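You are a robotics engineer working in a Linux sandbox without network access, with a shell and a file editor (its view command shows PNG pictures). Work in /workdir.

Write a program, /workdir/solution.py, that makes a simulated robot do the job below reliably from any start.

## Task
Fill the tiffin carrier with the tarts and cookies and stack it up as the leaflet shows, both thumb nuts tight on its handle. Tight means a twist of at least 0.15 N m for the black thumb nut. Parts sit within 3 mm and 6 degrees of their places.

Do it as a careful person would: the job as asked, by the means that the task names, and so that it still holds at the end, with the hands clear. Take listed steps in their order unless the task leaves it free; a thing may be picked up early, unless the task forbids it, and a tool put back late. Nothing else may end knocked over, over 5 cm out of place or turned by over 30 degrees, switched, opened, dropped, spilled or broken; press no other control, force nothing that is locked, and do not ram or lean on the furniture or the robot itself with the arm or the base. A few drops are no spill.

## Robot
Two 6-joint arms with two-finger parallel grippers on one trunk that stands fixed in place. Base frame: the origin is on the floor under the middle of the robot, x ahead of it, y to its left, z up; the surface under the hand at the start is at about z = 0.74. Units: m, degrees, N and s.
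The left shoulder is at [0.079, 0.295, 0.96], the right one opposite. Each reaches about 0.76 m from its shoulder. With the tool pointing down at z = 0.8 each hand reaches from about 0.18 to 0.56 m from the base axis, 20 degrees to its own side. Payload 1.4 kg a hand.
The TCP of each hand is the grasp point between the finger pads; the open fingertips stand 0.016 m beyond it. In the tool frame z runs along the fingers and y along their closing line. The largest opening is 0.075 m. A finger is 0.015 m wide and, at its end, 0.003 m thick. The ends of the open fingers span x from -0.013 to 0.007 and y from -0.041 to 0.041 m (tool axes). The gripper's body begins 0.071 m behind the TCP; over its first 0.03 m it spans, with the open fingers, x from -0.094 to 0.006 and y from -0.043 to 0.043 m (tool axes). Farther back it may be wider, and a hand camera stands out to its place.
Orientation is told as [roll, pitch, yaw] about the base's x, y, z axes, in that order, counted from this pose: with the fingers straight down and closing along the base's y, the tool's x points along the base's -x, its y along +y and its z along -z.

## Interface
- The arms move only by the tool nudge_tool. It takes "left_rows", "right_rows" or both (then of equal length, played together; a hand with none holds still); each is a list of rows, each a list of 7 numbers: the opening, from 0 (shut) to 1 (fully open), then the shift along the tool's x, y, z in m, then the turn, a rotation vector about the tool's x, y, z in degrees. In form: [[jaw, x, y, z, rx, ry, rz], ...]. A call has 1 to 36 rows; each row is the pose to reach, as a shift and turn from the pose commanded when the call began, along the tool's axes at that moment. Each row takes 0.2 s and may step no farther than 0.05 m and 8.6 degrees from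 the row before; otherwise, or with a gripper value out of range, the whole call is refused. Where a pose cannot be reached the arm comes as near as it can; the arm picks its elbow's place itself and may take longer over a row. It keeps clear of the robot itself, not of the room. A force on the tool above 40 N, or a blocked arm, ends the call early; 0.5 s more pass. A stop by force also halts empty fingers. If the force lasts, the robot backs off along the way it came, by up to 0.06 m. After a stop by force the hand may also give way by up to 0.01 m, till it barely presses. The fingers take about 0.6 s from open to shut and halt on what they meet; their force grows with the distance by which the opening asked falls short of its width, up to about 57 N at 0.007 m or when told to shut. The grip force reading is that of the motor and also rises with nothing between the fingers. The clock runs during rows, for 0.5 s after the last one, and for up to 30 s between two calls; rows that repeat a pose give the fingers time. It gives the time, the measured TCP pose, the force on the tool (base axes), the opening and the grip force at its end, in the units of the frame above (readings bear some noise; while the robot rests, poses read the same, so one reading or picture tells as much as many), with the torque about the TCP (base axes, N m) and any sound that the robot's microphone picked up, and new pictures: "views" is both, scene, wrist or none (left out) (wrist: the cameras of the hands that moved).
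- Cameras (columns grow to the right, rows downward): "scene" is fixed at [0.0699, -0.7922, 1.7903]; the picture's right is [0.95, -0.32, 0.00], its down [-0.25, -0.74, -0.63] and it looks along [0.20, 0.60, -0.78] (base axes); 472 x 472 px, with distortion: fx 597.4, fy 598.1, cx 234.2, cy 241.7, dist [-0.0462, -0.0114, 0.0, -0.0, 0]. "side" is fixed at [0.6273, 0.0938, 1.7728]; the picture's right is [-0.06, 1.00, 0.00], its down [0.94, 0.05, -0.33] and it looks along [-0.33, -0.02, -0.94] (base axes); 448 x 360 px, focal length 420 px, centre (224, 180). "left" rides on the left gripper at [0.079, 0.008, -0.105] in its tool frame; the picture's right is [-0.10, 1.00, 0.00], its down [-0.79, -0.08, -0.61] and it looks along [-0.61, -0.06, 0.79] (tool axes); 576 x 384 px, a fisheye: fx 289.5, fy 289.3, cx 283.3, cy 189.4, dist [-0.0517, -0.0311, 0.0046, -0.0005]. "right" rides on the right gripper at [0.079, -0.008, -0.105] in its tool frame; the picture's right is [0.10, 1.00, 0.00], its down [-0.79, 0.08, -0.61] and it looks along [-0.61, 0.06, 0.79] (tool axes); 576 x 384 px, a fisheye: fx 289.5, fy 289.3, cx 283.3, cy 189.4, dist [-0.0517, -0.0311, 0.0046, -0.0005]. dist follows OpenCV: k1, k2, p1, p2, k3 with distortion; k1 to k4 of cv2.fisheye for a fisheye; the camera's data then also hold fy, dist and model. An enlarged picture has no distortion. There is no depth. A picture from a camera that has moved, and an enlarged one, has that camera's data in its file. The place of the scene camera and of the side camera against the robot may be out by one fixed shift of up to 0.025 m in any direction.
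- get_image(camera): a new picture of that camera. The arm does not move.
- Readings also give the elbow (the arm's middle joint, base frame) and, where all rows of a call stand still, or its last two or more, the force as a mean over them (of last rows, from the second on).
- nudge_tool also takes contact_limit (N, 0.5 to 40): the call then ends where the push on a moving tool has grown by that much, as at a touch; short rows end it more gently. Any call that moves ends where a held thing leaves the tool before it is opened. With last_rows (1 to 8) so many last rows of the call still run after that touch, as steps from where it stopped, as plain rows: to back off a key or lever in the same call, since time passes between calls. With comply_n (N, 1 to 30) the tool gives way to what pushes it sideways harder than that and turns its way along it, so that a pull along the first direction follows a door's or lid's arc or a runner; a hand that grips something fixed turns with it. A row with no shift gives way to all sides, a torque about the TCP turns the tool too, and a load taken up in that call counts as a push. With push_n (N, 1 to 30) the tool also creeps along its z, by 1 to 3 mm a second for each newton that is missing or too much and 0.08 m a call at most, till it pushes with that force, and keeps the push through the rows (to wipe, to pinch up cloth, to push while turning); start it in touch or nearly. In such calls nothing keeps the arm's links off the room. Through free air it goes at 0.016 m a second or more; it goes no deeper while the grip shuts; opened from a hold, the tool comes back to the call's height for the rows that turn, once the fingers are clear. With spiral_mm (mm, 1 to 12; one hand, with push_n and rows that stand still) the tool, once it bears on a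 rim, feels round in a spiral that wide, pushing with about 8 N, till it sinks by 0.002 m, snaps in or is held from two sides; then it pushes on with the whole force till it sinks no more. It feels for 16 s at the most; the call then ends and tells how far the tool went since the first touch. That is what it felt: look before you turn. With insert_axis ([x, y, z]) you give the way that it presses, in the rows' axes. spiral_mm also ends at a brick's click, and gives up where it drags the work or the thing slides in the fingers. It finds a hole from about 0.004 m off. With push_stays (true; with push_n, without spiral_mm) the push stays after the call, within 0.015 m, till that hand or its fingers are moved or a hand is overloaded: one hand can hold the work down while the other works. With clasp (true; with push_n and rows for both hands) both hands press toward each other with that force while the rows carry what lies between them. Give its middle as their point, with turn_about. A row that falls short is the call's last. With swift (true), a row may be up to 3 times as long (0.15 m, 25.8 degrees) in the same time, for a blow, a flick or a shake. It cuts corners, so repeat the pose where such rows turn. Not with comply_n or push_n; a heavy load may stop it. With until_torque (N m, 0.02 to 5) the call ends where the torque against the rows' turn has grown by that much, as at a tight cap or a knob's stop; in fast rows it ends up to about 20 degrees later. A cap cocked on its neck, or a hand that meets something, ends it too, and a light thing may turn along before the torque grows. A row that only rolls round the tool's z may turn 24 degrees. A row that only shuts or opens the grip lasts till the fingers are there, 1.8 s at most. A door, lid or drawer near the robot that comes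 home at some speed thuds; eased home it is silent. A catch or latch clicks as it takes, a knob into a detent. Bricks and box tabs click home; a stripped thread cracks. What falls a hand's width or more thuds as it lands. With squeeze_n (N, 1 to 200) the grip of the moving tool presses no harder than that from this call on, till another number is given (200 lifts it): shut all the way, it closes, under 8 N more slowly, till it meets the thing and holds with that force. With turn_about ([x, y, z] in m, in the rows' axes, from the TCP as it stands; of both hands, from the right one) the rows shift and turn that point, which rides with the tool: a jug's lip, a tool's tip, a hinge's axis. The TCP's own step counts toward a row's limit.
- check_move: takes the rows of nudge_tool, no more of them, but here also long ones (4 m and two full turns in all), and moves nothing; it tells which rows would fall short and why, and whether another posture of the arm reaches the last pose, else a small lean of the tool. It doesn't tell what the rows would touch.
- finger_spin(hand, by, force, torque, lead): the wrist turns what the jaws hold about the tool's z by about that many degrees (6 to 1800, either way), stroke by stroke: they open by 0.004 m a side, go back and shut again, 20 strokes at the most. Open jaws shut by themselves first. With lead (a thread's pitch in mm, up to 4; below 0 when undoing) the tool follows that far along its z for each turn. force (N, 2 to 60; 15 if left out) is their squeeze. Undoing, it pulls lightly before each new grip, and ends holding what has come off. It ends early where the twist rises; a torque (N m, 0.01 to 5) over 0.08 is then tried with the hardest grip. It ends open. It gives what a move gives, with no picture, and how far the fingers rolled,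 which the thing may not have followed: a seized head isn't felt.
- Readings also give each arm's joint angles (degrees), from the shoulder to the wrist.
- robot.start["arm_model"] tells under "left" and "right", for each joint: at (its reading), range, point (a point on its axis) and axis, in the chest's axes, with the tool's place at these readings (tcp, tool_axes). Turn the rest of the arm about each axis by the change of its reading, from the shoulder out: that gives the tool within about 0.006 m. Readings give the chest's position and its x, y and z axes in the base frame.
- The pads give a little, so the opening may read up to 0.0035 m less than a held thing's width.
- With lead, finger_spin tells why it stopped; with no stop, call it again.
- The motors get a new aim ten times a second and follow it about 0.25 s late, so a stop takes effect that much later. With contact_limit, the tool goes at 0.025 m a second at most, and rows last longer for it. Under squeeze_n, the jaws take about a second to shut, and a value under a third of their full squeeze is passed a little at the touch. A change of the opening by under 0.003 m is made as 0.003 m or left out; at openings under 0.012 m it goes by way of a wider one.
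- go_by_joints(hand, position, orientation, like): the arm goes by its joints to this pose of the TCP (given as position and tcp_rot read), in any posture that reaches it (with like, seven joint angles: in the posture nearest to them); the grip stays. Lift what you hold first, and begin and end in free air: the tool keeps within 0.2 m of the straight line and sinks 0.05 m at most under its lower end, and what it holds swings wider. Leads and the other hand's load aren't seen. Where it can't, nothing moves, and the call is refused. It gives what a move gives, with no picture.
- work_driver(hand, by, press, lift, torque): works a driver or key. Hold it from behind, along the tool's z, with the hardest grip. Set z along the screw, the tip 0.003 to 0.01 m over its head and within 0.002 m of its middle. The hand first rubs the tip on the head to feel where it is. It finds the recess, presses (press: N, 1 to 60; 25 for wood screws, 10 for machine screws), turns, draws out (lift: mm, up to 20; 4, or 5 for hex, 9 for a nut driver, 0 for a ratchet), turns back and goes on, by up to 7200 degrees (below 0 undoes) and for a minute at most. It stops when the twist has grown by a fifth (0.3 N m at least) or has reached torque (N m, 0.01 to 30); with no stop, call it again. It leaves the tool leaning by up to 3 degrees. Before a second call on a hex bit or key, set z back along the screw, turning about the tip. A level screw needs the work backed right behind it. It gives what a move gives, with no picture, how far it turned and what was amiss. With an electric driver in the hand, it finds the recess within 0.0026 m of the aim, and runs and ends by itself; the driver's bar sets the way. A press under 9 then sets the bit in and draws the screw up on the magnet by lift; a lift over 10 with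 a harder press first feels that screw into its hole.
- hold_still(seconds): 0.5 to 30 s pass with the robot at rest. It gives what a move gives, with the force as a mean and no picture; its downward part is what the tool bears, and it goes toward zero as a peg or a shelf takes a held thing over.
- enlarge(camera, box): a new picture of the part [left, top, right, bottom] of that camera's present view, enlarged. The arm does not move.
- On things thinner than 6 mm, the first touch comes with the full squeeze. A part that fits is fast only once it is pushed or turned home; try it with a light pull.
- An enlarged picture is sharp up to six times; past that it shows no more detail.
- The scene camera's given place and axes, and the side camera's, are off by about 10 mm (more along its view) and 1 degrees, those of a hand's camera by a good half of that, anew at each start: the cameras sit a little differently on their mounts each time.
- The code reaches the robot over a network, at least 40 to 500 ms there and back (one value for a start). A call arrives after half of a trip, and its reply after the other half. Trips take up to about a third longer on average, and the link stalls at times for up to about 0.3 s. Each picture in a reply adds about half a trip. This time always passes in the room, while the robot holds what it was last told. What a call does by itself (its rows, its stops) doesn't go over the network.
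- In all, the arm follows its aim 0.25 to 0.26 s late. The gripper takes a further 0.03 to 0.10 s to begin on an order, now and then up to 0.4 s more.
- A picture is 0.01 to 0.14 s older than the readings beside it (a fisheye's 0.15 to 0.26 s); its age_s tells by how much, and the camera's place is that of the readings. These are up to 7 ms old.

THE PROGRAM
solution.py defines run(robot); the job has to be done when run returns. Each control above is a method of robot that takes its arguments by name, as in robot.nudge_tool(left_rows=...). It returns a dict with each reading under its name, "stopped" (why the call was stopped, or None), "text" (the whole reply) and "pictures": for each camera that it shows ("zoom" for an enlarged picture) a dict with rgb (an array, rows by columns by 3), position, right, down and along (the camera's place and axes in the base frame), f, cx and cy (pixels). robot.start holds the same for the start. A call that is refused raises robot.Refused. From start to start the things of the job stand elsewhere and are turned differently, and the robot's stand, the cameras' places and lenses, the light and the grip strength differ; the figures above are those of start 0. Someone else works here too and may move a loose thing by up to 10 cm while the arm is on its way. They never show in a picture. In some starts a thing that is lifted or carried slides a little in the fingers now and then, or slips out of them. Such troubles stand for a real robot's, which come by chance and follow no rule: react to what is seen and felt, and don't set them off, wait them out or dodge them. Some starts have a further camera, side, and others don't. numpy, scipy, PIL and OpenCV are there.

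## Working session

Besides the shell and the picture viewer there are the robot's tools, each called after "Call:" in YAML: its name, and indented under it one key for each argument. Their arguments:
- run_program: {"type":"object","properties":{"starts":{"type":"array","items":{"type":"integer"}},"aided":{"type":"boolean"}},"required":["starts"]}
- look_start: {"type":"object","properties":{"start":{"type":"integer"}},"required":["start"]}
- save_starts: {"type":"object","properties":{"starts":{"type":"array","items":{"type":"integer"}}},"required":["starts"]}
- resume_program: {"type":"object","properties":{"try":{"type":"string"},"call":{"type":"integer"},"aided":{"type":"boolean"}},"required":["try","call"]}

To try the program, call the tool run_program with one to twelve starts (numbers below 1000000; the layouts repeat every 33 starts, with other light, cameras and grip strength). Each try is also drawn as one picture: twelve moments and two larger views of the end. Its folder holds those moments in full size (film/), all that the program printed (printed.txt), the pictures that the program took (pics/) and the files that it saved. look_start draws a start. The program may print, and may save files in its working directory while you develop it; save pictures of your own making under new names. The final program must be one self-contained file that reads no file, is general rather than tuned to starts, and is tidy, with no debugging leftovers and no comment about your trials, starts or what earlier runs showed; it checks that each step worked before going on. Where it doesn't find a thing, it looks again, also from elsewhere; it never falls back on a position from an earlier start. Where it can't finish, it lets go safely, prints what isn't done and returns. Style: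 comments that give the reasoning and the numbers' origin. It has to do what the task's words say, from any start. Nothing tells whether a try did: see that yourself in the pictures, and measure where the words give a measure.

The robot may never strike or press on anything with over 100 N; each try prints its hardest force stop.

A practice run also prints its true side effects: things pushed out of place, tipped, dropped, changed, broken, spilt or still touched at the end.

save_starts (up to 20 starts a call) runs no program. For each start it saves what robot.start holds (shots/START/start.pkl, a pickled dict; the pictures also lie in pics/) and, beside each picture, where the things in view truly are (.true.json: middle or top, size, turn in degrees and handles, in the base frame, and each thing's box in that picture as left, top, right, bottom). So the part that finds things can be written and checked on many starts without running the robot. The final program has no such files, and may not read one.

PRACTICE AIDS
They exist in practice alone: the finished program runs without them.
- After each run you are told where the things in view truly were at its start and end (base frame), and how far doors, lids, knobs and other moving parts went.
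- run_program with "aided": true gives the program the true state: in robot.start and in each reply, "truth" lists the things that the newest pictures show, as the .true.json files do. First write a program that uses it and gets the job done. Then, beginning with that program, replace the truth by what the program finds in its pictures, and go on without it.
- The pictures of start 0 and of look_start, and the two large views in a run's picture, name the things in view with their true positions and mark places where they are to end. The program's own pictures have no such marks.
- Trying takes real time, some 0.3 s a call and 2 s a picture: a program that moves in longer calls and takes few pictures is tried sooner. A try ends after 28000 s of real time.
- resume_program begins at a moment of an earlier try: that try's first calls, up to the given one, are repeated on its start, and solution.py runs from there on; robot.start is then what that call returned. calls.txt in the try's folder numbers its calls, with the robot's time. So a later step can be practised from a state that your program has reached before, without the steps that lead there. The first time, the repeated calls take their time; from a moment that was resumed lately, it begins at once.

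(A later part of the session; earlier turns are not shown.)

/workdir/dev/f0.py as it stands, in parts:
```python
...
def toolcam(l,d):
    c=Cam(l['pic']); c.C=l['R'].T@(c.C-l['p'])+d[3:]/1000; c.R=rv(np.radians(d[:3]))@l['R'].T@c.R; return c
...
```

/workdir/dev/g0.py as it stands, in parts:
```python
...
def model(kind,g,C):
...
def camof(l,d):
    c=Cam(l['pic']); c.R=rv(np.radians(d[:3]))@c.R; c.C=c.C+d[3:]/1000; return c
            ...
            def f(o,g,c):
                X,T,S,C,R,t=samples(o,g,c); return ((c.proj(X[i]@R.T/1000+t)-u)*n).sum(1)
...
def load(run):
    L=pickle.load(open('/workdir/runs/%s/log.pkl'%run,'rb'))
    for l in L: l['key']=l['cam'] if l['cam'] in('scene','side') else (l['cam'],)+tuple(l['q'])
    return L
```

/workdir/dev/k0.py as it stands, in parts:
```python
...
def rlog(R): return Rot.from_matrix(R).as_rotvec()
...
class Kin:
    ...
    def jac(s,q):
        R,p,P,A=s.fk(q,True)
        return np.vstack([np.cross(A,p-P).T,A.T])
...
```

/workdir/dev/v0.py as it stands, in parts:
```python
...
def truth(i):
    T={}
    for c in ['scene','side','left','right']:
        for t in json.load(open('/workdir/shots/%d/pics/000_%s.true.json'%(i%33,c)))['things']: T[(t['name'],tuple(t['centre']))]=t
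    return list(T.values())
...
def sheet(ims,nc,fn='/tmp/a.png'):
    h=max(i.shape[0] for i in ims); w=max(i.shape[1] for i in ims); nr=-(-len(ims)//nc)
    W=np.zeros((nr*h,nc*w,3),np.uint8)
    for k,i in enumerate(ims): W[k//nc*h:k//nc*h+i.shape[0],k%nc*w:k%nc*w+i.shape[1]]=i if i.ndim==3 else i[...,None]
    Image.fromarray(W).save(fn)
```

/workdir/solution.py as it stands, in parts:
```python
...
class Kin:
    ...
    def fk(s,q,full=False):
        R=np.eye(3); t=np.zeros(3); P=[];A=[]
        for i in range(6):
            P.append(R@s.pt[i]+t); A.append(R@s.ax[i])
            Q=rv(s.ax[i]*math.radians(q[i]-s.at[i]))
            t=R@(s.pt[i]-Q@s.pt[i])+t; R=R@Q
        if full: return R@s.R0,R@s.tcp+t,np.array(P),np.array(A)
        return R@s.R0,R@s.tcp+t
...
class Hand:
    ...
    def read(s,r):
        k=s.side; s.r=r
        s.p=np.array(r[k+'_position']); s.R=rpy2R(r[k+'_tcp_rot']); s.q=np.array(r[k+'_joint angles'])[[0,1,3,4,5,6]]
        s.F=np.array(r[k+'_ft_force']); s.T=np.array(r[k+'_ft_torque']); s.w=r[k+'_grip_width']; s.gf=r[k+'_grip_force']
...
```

View /tmp/a.png

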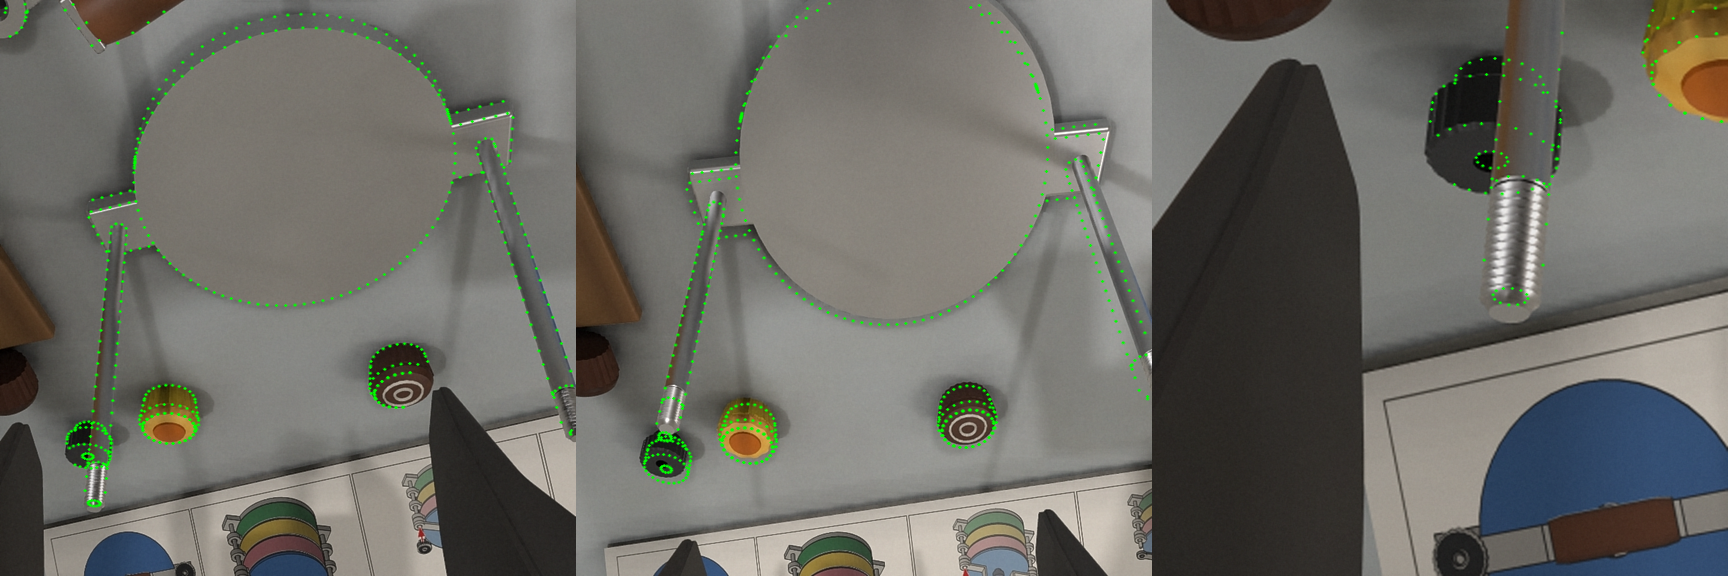

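```bash
cd /workdir/dev; cat > /tmp/t.py <<'EOF'
import sys; sys.path.insert(0,'/workdir/dev')
from g0 import *
np.set_printoptions(suppress=True,linewidth=200,precision=2)
L5=load('005_start0'); O,D,g=pickle.load(open('/tmp/b8.pkl','rb'))
for l in L5: l['tag']='a'+l['tag']
L6=load('006_start0'); L6=[l for i,l in enumerate(L6) if i in(0,7) or 65>i>=50 or i in(26,27,34,36,46,47,49)]
L=L5+L6
from f0 import toolcam
V,FD=pickle.load(open('/tmp/f.pkl','rb'))
s=pickle.load(open('/workdir/shots/0/start.pkl','rb'))
for side in('left','right'):
  K=Kin(s['arm_model'][side],np.array(s['chest position'])); qp=K.at
  for l in L:
    if l['cam']!=side or 'dist' not in l['pic']: continue
    c=camof(l,D[l['key']]); m=toolcam(l,FD[0,side]); R=c.R@m.R.T; p=c.C-R@m.C
    e=np.r_[p-l['p'],rlog(R@l['R'].T)]; dq=np.degrees(np.linalg.solve(K.jac(l['q']),e))
    print('%5s'%l['tag'],'dp',(e[:3]*1000).round(1),'dr',np.degrees(e[3:]),'dq',dq,'q',l['q'].round().astype(int),'mv',np.sign(np.round(l['q']-qp)).astype(int)); qp=l['q']
EOF
time python3 /tmp/t.py | sed 's/  */ /g'
```

```text
 aL0 dp [-1.3 -0.1 1.1] dr [ 0.99 -3.89 0.47] dq [ 0.54 -3.9 3.17 -3.16 1. 1.01] q [ 0 3 106 71 90 0] mv [-1 -1 1 -1 0 -1]
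 aL1 dp [-1. 0.5 -5. ] dr [ 1.09 -4.27 0.07] dq [ 0.36 -3.8 4.24 -4.71 0.89 0.78] q [ 0 20 92 88 90 0] mv [ 0 1 -1 1 0 0]
 aL2 dp [-1.4 -0.4 1.1] dr [ 0.97 -3.66 0.44] dq [ 0.42 -3.88 4.74 -4.52 0.96 0.86] q [ 0 25 87 68 90 0] mv [ 0 1 -1 -1 0 0]
 aL3 dp [-1.6 0.6 3.6] dr [ 0.81 -3.52 0.72] dq [ 0.23 -3.88 4.93 -4.58 0.96 0.8 ] q [ 0 28 87 56 90 0] mv [ 0 1 0 -1 0 0]
 aL4 dp [-2.2 0.3 5.9] dr [ 0.65 -3.42 0.92] dq [ 0.26 -3.81 5.1 -4.72 1.02 0.88] q [ 0 31 88 41 90 0] mv [ 0 1 1 -1 0 0]
 aL5 dp [-4.4 0.1 8.1] dr [ 0.62 -3.63 1.06] dq [ 0.33 -4.34 6.22 -5.52 1.22 0.9 ] q [ 0 33 87 30 90 0] mv [ 0 1 -1 -1 0 0]
 aL6 dp [-0.7 0.2 1.6] dr [ 0.82 -3.57 0.34] dq [ 0.17 -3.7 4.37 -4.29 0.53 0.5 ] q [-5 24 90 67 90 40] mv [-1 -1 1 1 0 1]
 aL7 dp [-1.5 1.4 2.2] dr [ 0.88 -4.16 0.74] dq [ 0.28 -4.18 5. -4.9 1.21 1.02] q [ 5 23 90 66 90 -40] mv [ 1 -1 1 0 0 -1]
 aL8 dp [-0.5 2.2 4.5] dr [ 0.47 -4.61 0.77] dq [ 0.15 -4.27 4.65 -4.89 1.04 0.91] q [ 7 17 99 64 90 -83] mv [ 1 -1 1 -1 0 -1]
 aL9 dp [-2.6 -5.2 -0.3] dr [-0.46 -3.87 0.7 ] dq [ 1.2 -5.21 8.51 -6.9 1.49 1.89] q [29 44 50 85 90 -1] mv [ 1 1 -1 1 0 1]
 aL10 dp [-3.2 -5. 4. ] dr [-0.6 -3.75 0.89] dq [ 1.35 -3.83 5.05 -4.8 1.82 1.84] q [29 28 76 61 90 -1] mv [ 0 -1 1 -1 0 0]
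 aL11 dp [-2.9 -7.8 -0. ] dr [-0.94 -3.59 0.7 ] dq [ 1.61 -3.16 4.36 -4.62 1.39 2.29] q [37 33 73 74 90 36] mv [ 1 1 -1 1 1 1]
 aL12 dp [-1.6 -0. 1.3] dr [ 1.05 -3.9 0.5 ] dq [ 0.55 -3.96 3.22 -3.15 1.07 1.04] q [ 0 3 106 70 91 0] mv [-1 -1 1 -1 0 -1]
 L0 dp [-3.8 3.1 7.4] dr [ 1.32 -3.33 1.09] dq [-0.31 -3.84 4.11 -3.87 0.81 0.49] q [-13 15 127 14 84 -12] mv [-1 1 1 -1 -1 -1]
 L1 dp [-2.6 -2.2 7.4] dr [-0.28 -3.62 0.98] dq [ 0.92 -3.57 3.78 -3.64 1.37 1.48] q [ 15 15 126 14 96 13] mv [1 0 0 0 1 1]
 L2 dp [-1.7 -3. 1.5] dr [ 0.45 -3.63 0.47] dq [ 0.75 -4.33 6.81 -5.97 1.13 1.18] q [10 46 69 63 90 10] mv [-1 1 -1 1 -1 -1]
 L3 dp [-1.2 -2.7 1.3] dr [ 0.14 -3.99 0.76] dq [ 1.19 -3.88 3.41 -3.34 1.19 1.91] q [ 14 6 127 44 90 14] mv [ 1 -1 1 -1 0 1]
 L4 dp [-4.2 -8.3 4.2] dr [-1.27 -3.2 0.84] dq [ 1.76 -2.66 3.23 -3.54 1.66 2.26] q [39 25 91 48 98 28] mv [ 1 1 -1 1 1 1]
 aR0 dp [-1. -0.3 0.3] dr [-0.41 -0.36 0.12] dq [ 0.31 -0.42 0.34 -0.12 0.51 0.19] q [ 19 6 103 71 90 19] mv [-1 -1 1 -1 0 -1]
 aR1 dp [ 0.9 1. -0.3] dr [-0.24 -0.66 0.46] dq [ 0.41 -0.2 0.05 -0.42 0.41 0.08] q [17 23 88 87 85 16] mv [-1 1 -1 1 -1 -1]
 aR2 dp [-0.8 1.6 0.4] dr [-0.25 0.04 0.42] dq [ 0.38 0.02 -0.12 0.2 0.24 -0.04] q [14 33 75 72 90 14] mv [-1 1 -1 -1 1 -1]
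 aR3 dp [-1.9 1. -0.1] dr [-0.27 0.05 0.33] dq [ 0.28 -0.26 0.42 -0.06 0.23 -0.13] q [13 33 84 43 94 13] mv [-1 0 1 -1 1 -1]
 aR4 dp [-2. -1. -0.9] dr [-0.43 0.22 0.11] dq [ 0.07 -0.18 0.44 0.06 0.27 -0.2 ] q [19 38 77 36 99 16] mv [ 1 1 -1 -1 1 1]
 aR5 dp [ 0.9 -0.7 -0. ] dr [-0.5 -0.3 0.18] dq [ 0.12 0.01 0.01 -0.15 0.57 -0.06] q [ 19 28 84 68 90 -25] mv [ 1 -1 1 1 -1 -1]
 aR6 dp [-1.6 2.5 0.4] dr [-0.23 -0.1 0.39] dq [ 0.55 -0.28 0.25 -0.03 0.25 0.16] q [11 25 88 67 90 55] mv [-1 -1 1 -1 0 1]
 aR7 dp [ 1.5 -1. 0.1] dr [-0.38 -0.54 0.12] dq [ 0.03 -0.11 0.21 -0.45 0.56 -0.09] q [ 23 23 91 67 90 -67] mv [ 1 -1 1 0 0 -1]
 aR8 dp [-0.9 -1.9 -1.3] dr [-0.64 -0.23 0.12] dq [ 0.1 -0.42 0.99 -0.43 0.63 -0.19] q [32 40 56 68 91 3] mv [ 1 1 -1 1 1 1]
 aR9 dp [-1.5 0.8 0.3] dr [-0.45 -0.37 0.44] dq [ 0.6 -0.41 0.33 -0.11 0.54 0.16] q [ 19 6 102 71 90 19] mv [-1 -1 1 1 0 1]
 jaw1 dp [-1. 0.8 -0. ] dr [-0.43 -0.14 0.44] dq [ 0.38 -0.08 0.11 0.01 0.46 -0.06] q [22 30 76 73 90 22] mv [ 1 1 -1 1 0 1]
 R0 dp [ 0.4 -1.5 -0.8] dr [-0.48 -0.05 0.19] dq [-0.02 0.24 -0.3 0.24 0.44 -0.21] q [27 66 46 66 90 27] mv [ 1 1 -1 -1 0 1]
 R3 dp [ 1.2 -2.4 -2.4] dr [-0.77 -0.4 0.23] dq [ 0. 0.36 -0.06 0.11 0.76 -0.24] q [55 45 88 46 90 36] mv [ 1 -1 1 -1 0 1]
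real	0m0.672s
user	0m0.651s
sys	0m0.126s
```

```bash
mkdir -p /workdir/src; cd /workdir
cat > src/a_geom.py <<'EOF'
import math

import cv2
import numpy as np
from scipy.spatial import ConvexHull
from scipy.spatial.transform import Rotation

# ---------------------------------------------------------------------------------------------
# Poses. A pose is a 4 x 4 matrix; lengths are in metres and angles in degrees.
# ---------------------------------------------------------------------------------------------
MM = 1e-3
UP = np.array([0.0, 0.0, 1.0])
TABLE = 0.74  # height of the table, as the task gives it
TOOL_DOWN = np.diag([-1.0, 1.0, -1.0, 1.0])  # the tool at roll = pitch = yaw = 0


class Failed(Exception):
    """A step could not be done."""


def turn(x=0.0, y=0.0, z=0.0):
    """The pose that turns by this rotation vector."""
    T = np.eye(4)
    T[:3, :3] = cv2.Rodrigues(np.radians([x, y, z]))[0]
    return T


def shift(x=0.0, y=0.0, z=0.0):
    T = np.eye(4)
    T[:3, 3] = x, y, z
    return T


def inv(T):
    return np.linalg.inv(T)


def apply(T, points):
    return np.asarray(points) @ T[:3, :3].T + T[:3, 3]


def pos(T):
    return T[:3, 3].copy()


def norm(v):
    return np.linalg.norm(v, axis=-1)


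def unit(v):
    return v / (np.linalg.norm(v, axis=-1, keepdims=True) + 1e-12)


def wrap(angle, period=360.0):
    return (angle + period / 2) % period - period / 2


def heading(v):
    return math.degrees(math.atan2(v[1], v[0]))


def lean(T):
    """How far a pose's z axis is from straight up."""
    return math.degrees(math.acos(np.clip(T[2, 2], -1, 1)))


def nudged(T, d):
    """T shifted by d[:3] and turned about its own origin by d[3:], both along the outer axes."""
    out = turn(*d[3:]) @ T
    out[:3, 3] = T[:3, 3] + d[:3]
    return out


def gap(T0, T1):
    """The six numbers d for which nudged(T0, d) is T1."""
    rotation = Rotation.from_matrix(T1[:3, :3] @ T0[:3, :3].T)
    return np.r_[pos(T1) - pos(T0), rotation.as_rotvec(degrees=True)]


def raised(T, height):
    return shift(z=height) @ T


def flat(point, yaw=0.0):
    return shift(*point) @ turn(z=yaw)


def levelled(T):
    """T set upright, with its place and its yaw kept."""
    return flat(pos(T), heading(T[:3, 0]))


def tool(point, yaw, tilt=0.0, roll=0.0):
    """A tool pose; tilt swings the fingers from straight down toward the direction yaw."""
    return flat(point, yaw) @ turn(y=-tilt) @ turn(x=roll) @ TOOL_DOWN


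def grid(*axes):
    return np.stack(np.meshgrid(*axes, indexing="ij"), -1).reshape(-1, len(axes))


def span(half, step):
    """Evenly spaced values from -half to half, zero among them."""
    n = int(round(half / step))
    return np.arange(-n, n + 1) * step


EOF
cat > src/b_shapes.py <<'EOF'
# ---------------------------------------------------------------------------------------------
# Shapes. All sizes were measured in enlarged pictures of the parts and are written in mm.
# A part's origin is the middle of its underside; its x axis runs through its two eyes.
# ---------------------------------------------------------------------------------------------
class Round:
    """A turned solid with the outline [(radius, z), ...]; bore makes it a tube."""

    def __init__(self, outline, x=0.0, bore=0.0, marks=(), frame=None, rims=True):
        self.r, self.z = np.array(outline, float).T * MM
        self.frame = shift(x * MM) if frame is None else frame
        self.bore = bore * MM
        self.circles = list(marks) + (list(outline) if rims else [])
        if bore:
            self.circles.append((bore, outline[-1][1]))

    def edges(self, eye):
        eye = apply(inv(self.frame), eye)
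        found = []
        for r, z in self.circles:
            a = np.linspace(0, 2 * np.pi, max(16, int(r * 4)), endpoint=False)
            c, s = np.cos(a), np.sin(a)
            found.append((np.c_[r * c, r * s, z + 0 * a] * MM, np.c_[-s, c, 0 * a]))
        for r0, r1, z0, z1 in zip(self.r, self.r[1:], self.z, self.z[1:]):
            # A cone's outline is the pair of lines whose tangent planes hold the eye.
            cosine = (r0 + (r1 - r0) * (eye[2] - z0) / (z1 - z0)) / math.hypot(*eye[:2])
            if abs(cosine) < 1 and z1 - z0 > 2 * MM:
                for a in math.atan2(eye[1], eye[0]) + np.array([-1, 1]) * math.acos(cosine):
                    c, s = math.cos(a), math.sin(a)
                    found.append(line([r0 * c, r0 * s, z0], [r1 * c, r1 * s, z1]))
        return [(apply(self.frame, X), T @ self.frame[:3, :3].T) for X, T in found]

    def holds(self, points, skin):
        P = apply(inv(self.frame), points)
        r, z = np.hypot(P[..., 0], P[..., 1]), P[..., 2]
        inside = (z > self.z[0] + skin) & (z < self.z[-1] - skin) & (r < np.interp(z, self.z, self.r) - skin)
        return inside & (r > self.bore + skin) if self.bore else inside

    def balls(self):
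        """Rows of x, y, z, radius: small balls that fill the solid's surface."""
        ball = min(1.5 * MM if self.bore else 3 * MM, self.r.min(), (self.z[-1] - self.z[0]) / 2)
        rows = []
        for z in np.linspace(self.z[0] + ball, self.z[-1] - ball, 2 + int((self.z[-1] - self.z[0]) / (5 * MM))):
            r = np.interp(z, self.z, self.r) - ball
            lid = not self.bore and z > self.z[-1] - ball * 1.01
            for radius in np.arange(r, -1e-9, -7 * MM) if lid else [r]:
                a = np.linspace(0, 2 * np.pi, 1 + int(radius * 1.4 / MM), endpoint=False)
                rows.append(np.c_[radius * np.cos(a), radius * np.sin(a), z + 0 * a])
        centres = apply(self.frame, np.concatenate(rows))
        return np.c_[centres, np.full(len(centres), ball)]


class Block:
    def __init__(self, x, y, z, drawn=(0, 1, 2)):
        self.low, self.high = np.sort(np.array([x, y, z], float) * MM).T
        self.drawn = drawn  # the axes along which its edges show

    def edges(self, eye):
        found = []
        for axis in self.drawn:
            for corner in grid(*[[self.low[k]] if k == axis else [self.low[k], self.high[k]] for k in range(3)]):
                found.append(line(corner, np.where(np.arange(3) == axis, self.high, corner)))
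        return found

    def holds(self, points, skin):
        return ((points > self.low + skin) & (points < self.high - skin)).all(-1)

    def balls(self):
        ball = min(3 * MM, (self.high - self.low).min() / 2)
        centres = grid(*[np.linspace(a + ball, b - ball, 1 + math.ceil((b - a - 2 * ball) / (5 * MM) - 1e-6))
                         for a, b in zip(self.low, self.high)])
        return np.c_[centres, np.full(len(centres), ball)]


def line(a, b):
    """Points about 1.5 mm apart between a and b, and the direction at each."""
    a, b = np.array(a, float), np.array(b, float)
    n = max(1, round(norm(b - a) / (1.5 * MM)))
    return a + ((np.arange(n) + 0.5) / n)[:, None] * (b - a), np.tile(unit(b - a), (n, 1))


class Shape:
    def __init__(self, *solids):
        self.solids = solids
        self.balls = np.concatenate([s.balls() for s in solids])
        self.low = (self.balls[:, :3] - self.balls[:, 3:]).min(0)
        self.high = (self.balls[:, :3] + self.balls[:, 3:]).max(0)
        self.middle = (self.low + self.high) / 2
        self.radius = (norm(self.balls[:, :3] - self.middle) + self.balls[:, 3]).max()

    def edges(self, eye):
        found = [e for s in self.solids for e in s.edges(eye)]
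        return np.concatenate([e[0] for e in found]), np.concatenate([e[1] for e in found])

    def hides(self, points, eye):
        """Which of the points the shape hides from the eye (all in the shape's frame)."""
        way = unit(eye - points)
        with np.errstate(divide="ignore", invalid="ignore"):
            t = (np.stack([self.low, self.high])[:, None] - points) / way
        first, last = np.maximum(t.min(0).max(1), 0.0), t.max(0).min(1)
        hidden = np.zeros(len(points), bool)
        near = np.flatnonzero(last > first)
        if len(near):
            # Short steps where the ray sets out, so that an edge is hidden by its own solid.
            steps = np.r_[0.7, 1.4, np.arange(2.5, (last - first)[near].max() / MM + 1, 1.6)] * MM
            P = points[near, None] + (first[near, None] + steps)[..., None] * way[near, None]
            for solid in self.solids:
                hidden[near] |= solid.holds(P, 0.12 * MM).any(1)
        return hidden


ROD_X, ROD_TOP = 66 * MM, 126 * MM
BASE_HEIGHT, TIER_HEIGHT, TIER_FLOOR = 8 * MM, 30 * MM, 4 * MM
BOARD_HEIGHT = 8 * MM
SIDES = (-1, 1)


def eyes(z0, z1):
    return [Round([(9, z0), (9, z1)], x=66 * s, bore=3.6) for s in SIDES]


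SHAPES = {
    "base": Shape(Round([(56, 0), (56, 8)]),
                  *[Block((55 * s, 75 * s), (-10, 10), (0, 7), drawn=(0, 1)) for s in SIDES],
                  *[Round([(3, 7), (3, 124.6), (2, 126)], x=66 * s, marks=[(3, 111.5)]) for s in SIDES]),
    "tier": Shape(Round([(56, 0), (56, 29.8)], bore=53, marks=[(56, 27), (53, 4)]),
                  Round([(54, 0), (54, 4)], rims=False),
                  Block((-53, 53), (-1.5, 1.5), (3, 13), drawn=(0,)),
                  Block((-1.5, 1.5), (-53, 53), (3, 13), drawn=(1,)), *eyes(21, 28.5)),
    "lid": Shape(Round([(56, 0), (56, 4)]), Round([(4, 3), (4, 15)], rims=False),
                 Round([(9.8, 14.4), (9.8, 24.5), (7, 28)]), *eyes(0, 7.5)),
    "handle": Shape(*[Block((26.5 * s, 58 * s), (-6.8, 6.8), (0, 3), drawn=(0,)) for s in SIDES],
                    *[Block((26.5 * s, 28.8 * s), (-6.8, 6.8), (0, 55.5), drawn=(1, 2)) for s in SIDES],
                    Round([(7.5, -26), (9, -10), (9, 10), (7.5, 26)], frame=shift(z=49.5 * MM) @ turn(y=90), rims=False),
                    *eyes(0, 5.5)),
    "nut": Shape(Round([(8, 0), (8, 6.5)]), Round([(11.6, 6), (11.6, 16.8)], bore=2.9)),
    "pastry": Shape(Round([(12.6, 0), (14.6, 13.4)]), Round([(13.2, 13), (13.2, 17.5)])),
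}

# The outline of one finger as its camera sees it: x, distance from the pad's face, z (tool axes).
FINGER_CORNERS = np.array([[4.9, 0, 16], [-5.5, 0, 15.7], [-18.6, 0.1, 1.2], [-48.8, 2.2, -32],
                           [5, 2.7, 16.8], [5, 7.7, -10.4], [5, 18.9, -37.2]]) * MM
FINGER_EDGES = ((0, 1), (1, 2), (2, 3), (4, 5), (5, 6), (0, 4))
# The finger in slices: z, its front and its thickness there. Its back is at x = 5.5 throughout.
FINGER_SLICES = ((16.3, -6, 2.8), (-10.4, -30, 7.7), (-35, -53, 18.2), (-47, -94, 22), (-76, -96, 28))
TIP = np.array([0.0, 0.0, 16 * MM])  # the middle between the fingertips
OPEN = 0.075


class Gripper:
    """The hand at one opening, as convex pieces in the tool frame."""
    known = {}

    @classmethod
    def at(cls, opening):
        key = round(opening / MM)
        if key not in cls.known:
            cls.known[key] = cls(key)
        return cls.known[key]

    def __init__(self, opening_mm):
        half = opening_mm / 2
        pieces = [[(x, s * (half + y), z) for z, front, thick in pair for x in (front, 5.5) for y in (0, thick)]
                  for s in SIDES for pair in zip(FINGER_SLICES, FINGER_SLICES[1:])]
        pieces.append(grid((-97, 7), (-47, 47), (-105, -58)))  # the racks that drive the fingers
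        ring = np.radians(np.arange(0, 360, 45))
        pieces.append([(-44 + 33 * math.cos(a), 33 * math.sin(a), z) for a in ring for z in (-100, -230)])  # motors
        self.seen = [np.array(p, float) * MM for p in pieces[:-1]]
        pieces.append(grid((-20, 80), (-14, 14), (-127, -112)))  # the camera's stick
        pieces.append([(87 + x, y, -119 + z) for x, z in ((19, 0), (0, 19), (-19, 0), (0, -19)) for y in (-22, 22)])
        self.corners = np.concatenate([np.array(p, float) * MM for p in pieces])
        faces = [np.unique(ConvexHull(np.array(p, float) * MM).equations.round(6), axis=0) for p in pieces]
        self.faces = np.concatenate(faces)
        self.first_face = np.cumsum([0] + [len(f) for f in faces[:-1]])

    def clearance(self, T, balls):
        """The least distance of the hand at pose T from the balls; it errs on the small side."""
        P = apply(inv(T), balls[:, :3])
        near = ((P > self.corners.min(0) - 0.03) & (P < self.corners.max(0) + 0.03)).all(1)
        if not near.any():
            return 0.03
        outside = P[near] @ self.faces[:, :3].T + self.faces[:, 3]
        return float((np.maximum.reduceat(outside, self.first_face, axis=1).min(1) - balls[near, 3]).min())


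EOF
cat > src/c_view.py <<'EOF'
# ---------------------------------------------------------------------------------------------
# Pictures, and fitting shapes to their edges.
# ---------------------------------------------------------------------------------------------
def reported_camera(picture):
    T = shift(*picture["position"])
    axes = np.array([picture["right"], picture["down"], picture["along"]], float).T
    T[:3, :3] = Rotation.from_matrix(axes).as_matrix()
    return T


class View:
    """A picture of a hand's camera (plain fisheye or enlarged) with the camera's pose T."""

    def __init__(self, picture, T):
        self.rgb, self.T = np.asarray(picture["rgb"]), T
        self.f = np.array([picture["f"], picture.get("fy", picture["f"])])
        self.centre = np.array([picture["cx"], picture["cy"]]) - 0.5  # pixel middles at whole numbers
        self.dist = picture["dist"] if picture.get("model") == "fisheye" else None
        self.size = np.array(self.rgb.shape[1::-1])
        # On a log scale an edge is as strong in shade as in light.
        self.log = np.log(self.rgb.astype(np.float32) + 14)
        self.blocked = np.zeros(self.rgb.shape[:2], np.uint8)
        self.edge_maps = {}

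    @property
    def eye(self):
        return self.T[:3, 3]

    def bend(self, angle):
        t, k = np.minimum(angle, 1.35) ** 2, self.dist
        return 1 + t * (k[0] + t * (k[1] + t * (k[2] + t * k[3])))

    def project(self, points):
        v = (np.asarray(points) - self.eye) @ self.T[:3, :3]
        if self.dist is None:
            return v[..., :2] / np.maximum(v[..., 2:], 1e-4) * self.f + self.centre
        out = np.hypot(v[..., :1], v[..., 1:2]) + 1e-12
        angle = np.arctan2(out, v[..., 2:])
        return v[..., :2] / out * angle * self.bend(angle) * self.f + self.centre

    def rays(self, pixels):
        x = (np.asarray(pixels, float) - self.centre) / self.f
        if self.dist is None:
            v = unit(np.concatenate([x, np.ones_like(x[..., :1])], -1))
        else:
            angle = out = norm(x)[..., None] + 1e-12
            for _ in range(15):
                angle = out / self.bend(angle)
            v = np.concatenate([x / out * np.sin(angle), np.cos(angle)], -1)
        return v @ self.T[:3, :3].T

    def on_level(self, pixels, z):
        way = self.rays(pixels)
        return self.eye + way * (z - self.eye[2]) / np.minimum(way[..., 2:], -1e-3)

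    def shows(self, points, margin=3):
        """Which points are inside the picture and not behind the hand."""
        u = self.project(points)
        ok = ((u > margin) & (u < self.size - 1 - margin)).all(-1)
        ok &= unit(np.asarray(points) - self.eye) @ self.T[:3, 2] > 0.5  # the lens's rim is smeared
        u = np.where(ok[..., None], u, 0).astype(int)
        return ok & (self.blocked[u[..., 1], u[..., 0]] == 0)

    def block(self, corners, grow=2):
        """Mark a convex thing as hiding what is behind it."""
        t = np.linspace(0, 0.5, 3)[:, None, None, None]
        P = (corners[:, None] * t + corners[None] * (1 - t)).reshape(-1, 3)
        outline = cv2.convexHull(np.clip(self.project(P), -4000, 4000).astype(np.int32))
        cv2.fillConvexPoly(self.blocked, outline, 1)
        cv2.polylines(self.blocked, [outline], True, 1, 2 * grow + 1)

    def sample(self, image, pixels):
        u = np.asarray(pixels, np.float32).reshape(len(pixels), -1, 2)
        out = cv2.remap(image, u[..., 0], u[..., 1], cv2.INTER_LINEAR, borderMode=cv2.BORDER_REPLICATE)
        return out.reshape(pixels.shape[:-1] + image.shape[2:])

    def pixel_motion(self, points):
        """How each point's pixel moves per metre along x, y and z: N x 2 x 3."""
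        u = self.project(points)
        return np.stack([(self.project(points + d) - u) / 1e-5 for d in np.eye(3) * 1e-5], -1)

    def edge_map(self, blur):
        """For 8 directions across an edge, how clearly (0 to 1) each pixel lies on such an edge."""
        blur = round(max(1.0, blur) * 2) / 2
        if blur not in self.edge_maps:
            smooth = cv2.GaussianBlur(self.log, (0, 0), blur)
            gx, gy = (cv2.Sobel(smooth, -1, *d) * (blur * 2.5 / 8) for d in ((1, 0), (0, 1)))
            xx, xy, yy = (gx * gx).sum(2), (gx * gy).sum(2), (gy * gy).sum(2)
            maps = []
            for a in np.arange(8) * np.pi / 8:
                c, s = math.cos(a), math.sin(a)
                across = np.maximum(xx * c * c + 2 * xy * c * s + yy * s * s, 0)
                along = np.maximum(xx + yy - across, 0)
                step = np.maximum(np.sqrt(across) - np.sqrt(along), 0)
                maps.append(step / (step + 0.12))
            self.edge_maps[blur] = np.array(maps, np.float32)
        return self.edge_maps[blur]

    def find_edges(self, pixels, normals, reach):
        """From each pixel, the distance along its normal to the likeliest edge, and how clear that is."""
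        step = np.maximum(reach / 10, 0.5)[:, None]
        k = np.arange(-12, 13)
        tangents = normals[:, ::-1] * [1, -1]
        line_ = pixels[:, None] + (k * step)[..., None] * normals[:, None]
        profile = np.mean([self.sample(self.log, line_ + o * tangents[:, None]) for o in (-2, -1, 0, 1, 2)], 0)
        rise = norm(profile[:, 2:] - profile[:, :-2])
        inner = rise[:, 1:-1]
        clear = inner / (inner + 0.08) * ((inner > rise[:, :-2]) & (inner >= rise[:, 2:]))
        best = (clear * np.exp(-2 * (k[2:-2] * step / reach[:, None]) ** 2)).argmax(1)
        rows = np.arange(len(pixels))
        a, b, c = rise[rows, best], rise[rows, best + 1], rise[rows, best + 2]
        between = np.clip(0.5 * (a - c) / np.minimum(a - 2 * b + c, -1e-6), -0.5, 0.5)
        return (k[2:-2][best] + between) * step[:, 0], np.clip(clear[rows, best] * 1.5 - 0.3, 0, 1)


class Thing:
    def __init__(self, name, kind, T):
        self.name, self.kind, self.T = name, kind, T
        self.shape = SHAPES[kind]

    def at(self, T):
        return Thing(self.name, self.kind, T)

    @property
    def middle(self):
        return apply(self.T, self.shape.middle)

    def balls(self):
        return np.c_[apply(self.T, self.shape.balls[:, :3]), self.shape.balls[:, 3]]

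    def outline(self, view, others=(), spacing=3.0):
        """The edge points that the view shows, with their directions, in the thing's own frame."""
        eye = apply(inv(self.T), view.eye)
        X, along = self.shape.edges(eye)
        world = apply(self.T, X)
        keep = np.flatnonzero(view.shows(world))
        if len(keep):
            walked = np.cumsum(np.r_[0, np.minimum(norm(np.diff(view.project(world[keep]), axis=0)), spacing)])
            keep = keep[np.unique(walked // (spacing * 0.999), return_index=True)[1]]
            keep = keep[~self.shape.hides(X[keep], eye)]
        for other in others:
            keep = keep[~other.shape.hides(apply(inv(other.T), world[keep]), apply(inv(other.T), view.eye))]
        return X[keep], along[keep]


def project_outline(view, T, outline, pivot):
    """Pixels, normals, pixels per metre, and the pixels' motion (N x 2 x 6) as the thing moves about pivot."""
    X = apply(T, outline[0])
    motion = view.pixel_motion(X)
    tangents = unit(np.einsum("nij,nj->ni", motion, outline[1] @ T[:3, :3].T))
    normals = tangents[:, ::-1] * [-1, 1]
    turning = np.cross((X - pivot)[:, None], motion) * math.radians(1)
    scale = norm(np.einsum("nij,ni->nj", motion, normals))
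    return view.project(X), normals, scale, np.concatenate([motion, turning], -1)


def edge_equations(view, T, outline, pivot, reach):
    """Weighted equations A d = b that pull an outline onto the edges within reach, and each point's support."""
    pixels, normals, scale, motion = project_outline(view, T, outline, pivot)
    reach_px = np.maximum(reach * scale, 1.5)
    offset, clear = view.find_edges(pixels, normals, reach_px)
    noise = 0.5 + 0.25 * MM * scale  # half a pixel, and a quarter mm for the shapes' sizes
    weight = np.sqrt(clear / (1 + (offset / (0.4 * reach_px)) ** 2)) / noise
    support = clear * np.exp(-0.5 * (offset / noise) ** 2)
    return np.einsum("ni,nij->nj", normals, motion) * weight[:, None], offset * weight, support


def search(T, outlines, pivot, steps, blur, keep=3):
    """Of the candidate moves (rows of six) about pivot, the few that put the outlines best on edges."""
    total, count = np.zeros(len(steps), np.float32), 0
    for view, outline in outlines:
        few = slice(None, None, 1 + len(outline[0]) // 260)
        pixels, normals, scale, motion = project_outline(view, T, (outline[0][few], outline[1][few]), pivot)
        maps = view.edge_map(blur * np.median(scale))
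        direction = np.round(np.arctan2(normals[:, 1], normals[:, 0]) * 8 / np.pi).astype(int) % 8
        for i in range(0, len(steps), 4000):
            u = (steps[i:i + 4000] @ motion.reshape(-1, 6).T).reshape(-1, len(pixels), 2) + pixels + 0.5
            u = np.clip(u, 0, view.size - 1).astype(np.int32)
            total[i:i + 4000] += maps[direction, u[..., 1], u[..., 0]].sum(1)
        count += len(pixels)
    best = []
    size = np.r_[1, 1, 1, [math.radians(0.05)] * 3]  # a degree moves a point 50 mm out by 0.9 mm
    while len(best) < keep and total.max() > 0:
        best.append(steps[total.argmax()])
        total[norm((steps - best[-1]) * size) < 4 * blur] = 0
    return best


def moved(T, pivot, d):
    """T after the move d about the point pivot."""
    return shift(*(pivot + d[:3])) @ turn(*d[3:]) @ shift(*-pivot) @ T


def refine(T, outlines, prior, spread, middle, reaches):
    """Pull a pose onto the edges; prior and spread say where it is expected and how surely."""
    support = np.zeros(1)
    for reach in reaches:
        pivot = apply(T, middle)
        parts = [edge_equations(view, T, outline, pivot, reach * MM) for view, outline in outlines]
        A, b, support = (np.concatenate(p) for p in zip(*parts))
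        back = gap(T @ shift(*middle), prior @ shift(*middle))
        # Neighbouring points err alike, so four of them count as one.
        d = np.linalg.solve(A.T @ A / 4 + np.diag(1 / spread ** 2), A.T @ b / 4 + back / spread ** 2)
        T = moved(T, pivot, d)
    return T, float(support.mean())


def fit(thing, views, spread, others=(), steps=None, blur=0.7 * MM):
    """The thing's pose in these views and the share (0 to 1) of its outline that edges bear out.

    spread holds the expected errors of thing.T (three shifts, three turns); steps are the moves to try first.
    """
    def outlines(T):
        found = [(v, thing.at(T).outline(v, others)) for v in views]
        return [(v, o) for v, o in found if len(o[0]) >= 4]

    spread, middle = np.array(spread, float), thing.shape.middle
    seen = outlines(thing.T)
    if sum(len(o[0]) for _, o in seen) < 16:
        return thing.T, 0.0
    starts = [np.zeros(6)] if steps is None else search(thing.T, seen, thing.middle, steps, blur)
    tries = [refine(moved(thing.T, thing.middle, d), seen, thing.T, spread, middle, (2, 1.4, 1)) for d in starts]
    T = max(tries, key=lambda t: t[1])[0]
    seen = outlines(T)
    if not seen:
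        return thing.T, 0.0
    return refine(T, seen, thing.T, spread, middle, (1.4, 1, 0.7, 0.7))


def steps_around(view, point, across, deep, step, yaw=0.0, yaw_step=1.5):
    """Candidate moves: fine across the line of sight, coarse along it, and turns about the vertical."""
    sight = unit(point - view.eye)
    right = unit(np.cross(sight, view.T[:3, 1]))
    g = grid(span(across, step), span(across, step), span(deep, 3 * step), span(yaw, yaw_step))
    return np.c_[g[:, :3] @ np.array([right, np.cross(sight, right), sight]), np.zeros((len(g), 2)), g[:, 3]]


EOF
cat > src/d_arm.py <<'EOF'
# ---------------------------------------------------------------------------------------------
# The arms.
# ---------------------------------------------------------------------------------------------
JOINTS = [0, 1, 3, 4, 5, 6]  # the third of the seven readings is no joint on this arm


class Kinematics:
    """A waist, three parallel pitch joints, a wrist swing and a roll; the last two axes meet."""

    def __init__(self, model, chest):
        self.at = np.array(model["at"], float)[JOINTS]
        self.limits = np.array(model["range"], float)[JOINTS]
        points = np.array(model["point"], float)[JOINTS] + chest
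        self.axes = unit(np.array(model["axis"], float)[JOINTS])
        home = shift(*(np.array(model["tcp"]) + chest))
        home[:3, :3] = Rotation.from_matrix(np.array(model["tool_axes"]).T).as_matrix()
        self.waist = points[0]
        wrist = points[5] + self.axes[5] * ((points[4] - points[5]) @ self.axes[5])
        self.wrist = apply(inv(home), wrist)
        out = np.cross(self.axes[1], UP)
        shoulder, elbow, bend, end = (complex((p - self.waist) @ out, p[2]) for p in (*points[1:4], wrist))
        self.shoulder, self.links = shoulder, (elbow - shoulder, bend - elbow, end - bend)
        self.heading = heading(out)
        self.swing_axis = self.axes[4] * np.sign(self.axes[4] @ out)
        self.home_angles = np.zeros(6)
        self.home_angles = self.solve(home) - self.at

    def solve(self, T):
        """The joint angles for tool pose T with the elbow up, or None beyond the arm's length."""
        wrist = apply(T, self.wrist)
        out = unit((wrist - self.waist) * [1, 1, 0])
        left, fingers = np.cross(UP, out), T[:3, 2]
        last = complex(fingers @ out, fingers[2])  # the last link points the way the fingers do
        swing_axis = unit(np.cross(fingers, left))
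        reach = complex((wrist - self.waist) @ out, wrist[2]) - last / abs(last) * abs(self.links[2]) - self.shoulder
        upper, fore = abs(self.links[0]), abs(self.links[1])
        cosine = (abs(reach) ** 2 - upper ** 2 - fore ** 2) / (2 * upper * fore)
        if abs(cosine) >= 1:
            return None
        elbow = math.acos(cosine)
        rise = np.angle(reach) + math.atan2(fore * math.sin(elbow), upper + fore * cosine)
        angles = np.degrees([math.atan2(out[1], out[0]) * self.axes[0][2], -rise, -elbow, rise - elbow - np.angle(last),
                             math.asin(fingers @ left) * np.sign(self.axes[4] @ self.swing_axis),
                             math.atan2(T[:3, 1] @ swing_axis, -T[:3, 0] @ swing_axis) * -np.sign(self.axes[5][2])])
        return angles - self.home_angles

    def margin(self, T):
        """Degrees that the joints have to spare at T; the elbow counts as used up when nearly straight."""
        q = self.solve(T)
        if q is None:
            return -90.0
        return float(min((q - self.limits[:, 0]).min(), (self.limits[:, 1] - q).min(), q[2] - STRAIGHT_ELBOW))


STRAIGHT_ELBOW = 28.0  # the elbow reads 14 degrees when straight; near that it is slow to answer


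EOF
cat > /tmp/t.py <<'EOF'
import pickle,sys
exec(open('/workdir/src/a_geom.py').read()+open('/workdir/src/b_shapes.py').read()+open('/workdir/src/c_view.py').read()+open('/workdir/src/d_arm.py').read())
sys.path.insert(0,'/workdir/dev'); import k0
np.set_printoptions(suppress=True,linewidth=200,precision=2)
s=pickle.load(open('/workdir/shots/3/start.pkl','rb'))
rng=np.random.default_rng(0)
for side in('left','right'):
    K=Kinematics(s['arm_model'][side],np.array(s['chest position'])); K0=k0.Kin(s['arm_model'][side],np.array(s['chest position']))
    for i in range(5):
        q=np.array([0,30,80,50,90,0])+rng.uniform(-1,1,6)*[50,30,40,35,30,100]
        R,p=K0.fk(q); T=shift(*p); T[:3,:3]=R
        print(q,K.solve(T)-q)
print({k:len(v.balls) for k,v in SHAPES.items()})
EOF
python3 /tmp/t.py
```

```text
[ 13.7   16.19  43.28  16.16 108.8   82.55] [-0.    0.01 88.22 -0.01  0.   -0.  ]
[ 10.66  43.77  83.49  80.46 108.95 -99.45] [-0.    0.    7.79 -0.   -0.    0.  ]
[ 35.74   2.02  98.37  27.3  111.79   8.29] [ -0.     0.01 -21.97  -0.01  -0.    -0.  ]
[-20.03  25.36  42.27  23.7  100.24  29.44] [-0.    0.   90.23 -0.02  0.   -0.  ]
[ 11.54  23.02 119.78  83.66 101.13  30.09] [  0.    -0.   -64.77   0.    -0.    -0.  ]
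[ 18.84  23.34  50.81  65.5   91.52 -37.95] [-0.    0.   60.49  0.    0.01 -0.  ]
[ -1.42  53.37 114.72  40.05  94.29 -35.63] [  0.     0.   -67.35   0.    -0.01   0.  ]
[ 9.43 20.27 71.33 77.32 73.63 24.64] [-0.   -0.   19.44 -0.    0.   -0.  ]
[-41.6   49.96 102.97  31.76 112.59 -88.29] [ -0.     0.   -43.83   0.    -0.     0.  ]
[-16.39   9.02  76.03  70.74  73.84 -89.6 ] [ 0.   -0.   10.05  0.    0.   -0.  ]
{'base': 637, 'tier': 1363, 'lid': 781, 'handle': 318, 'nut': 81, 'pastry': 112}
```

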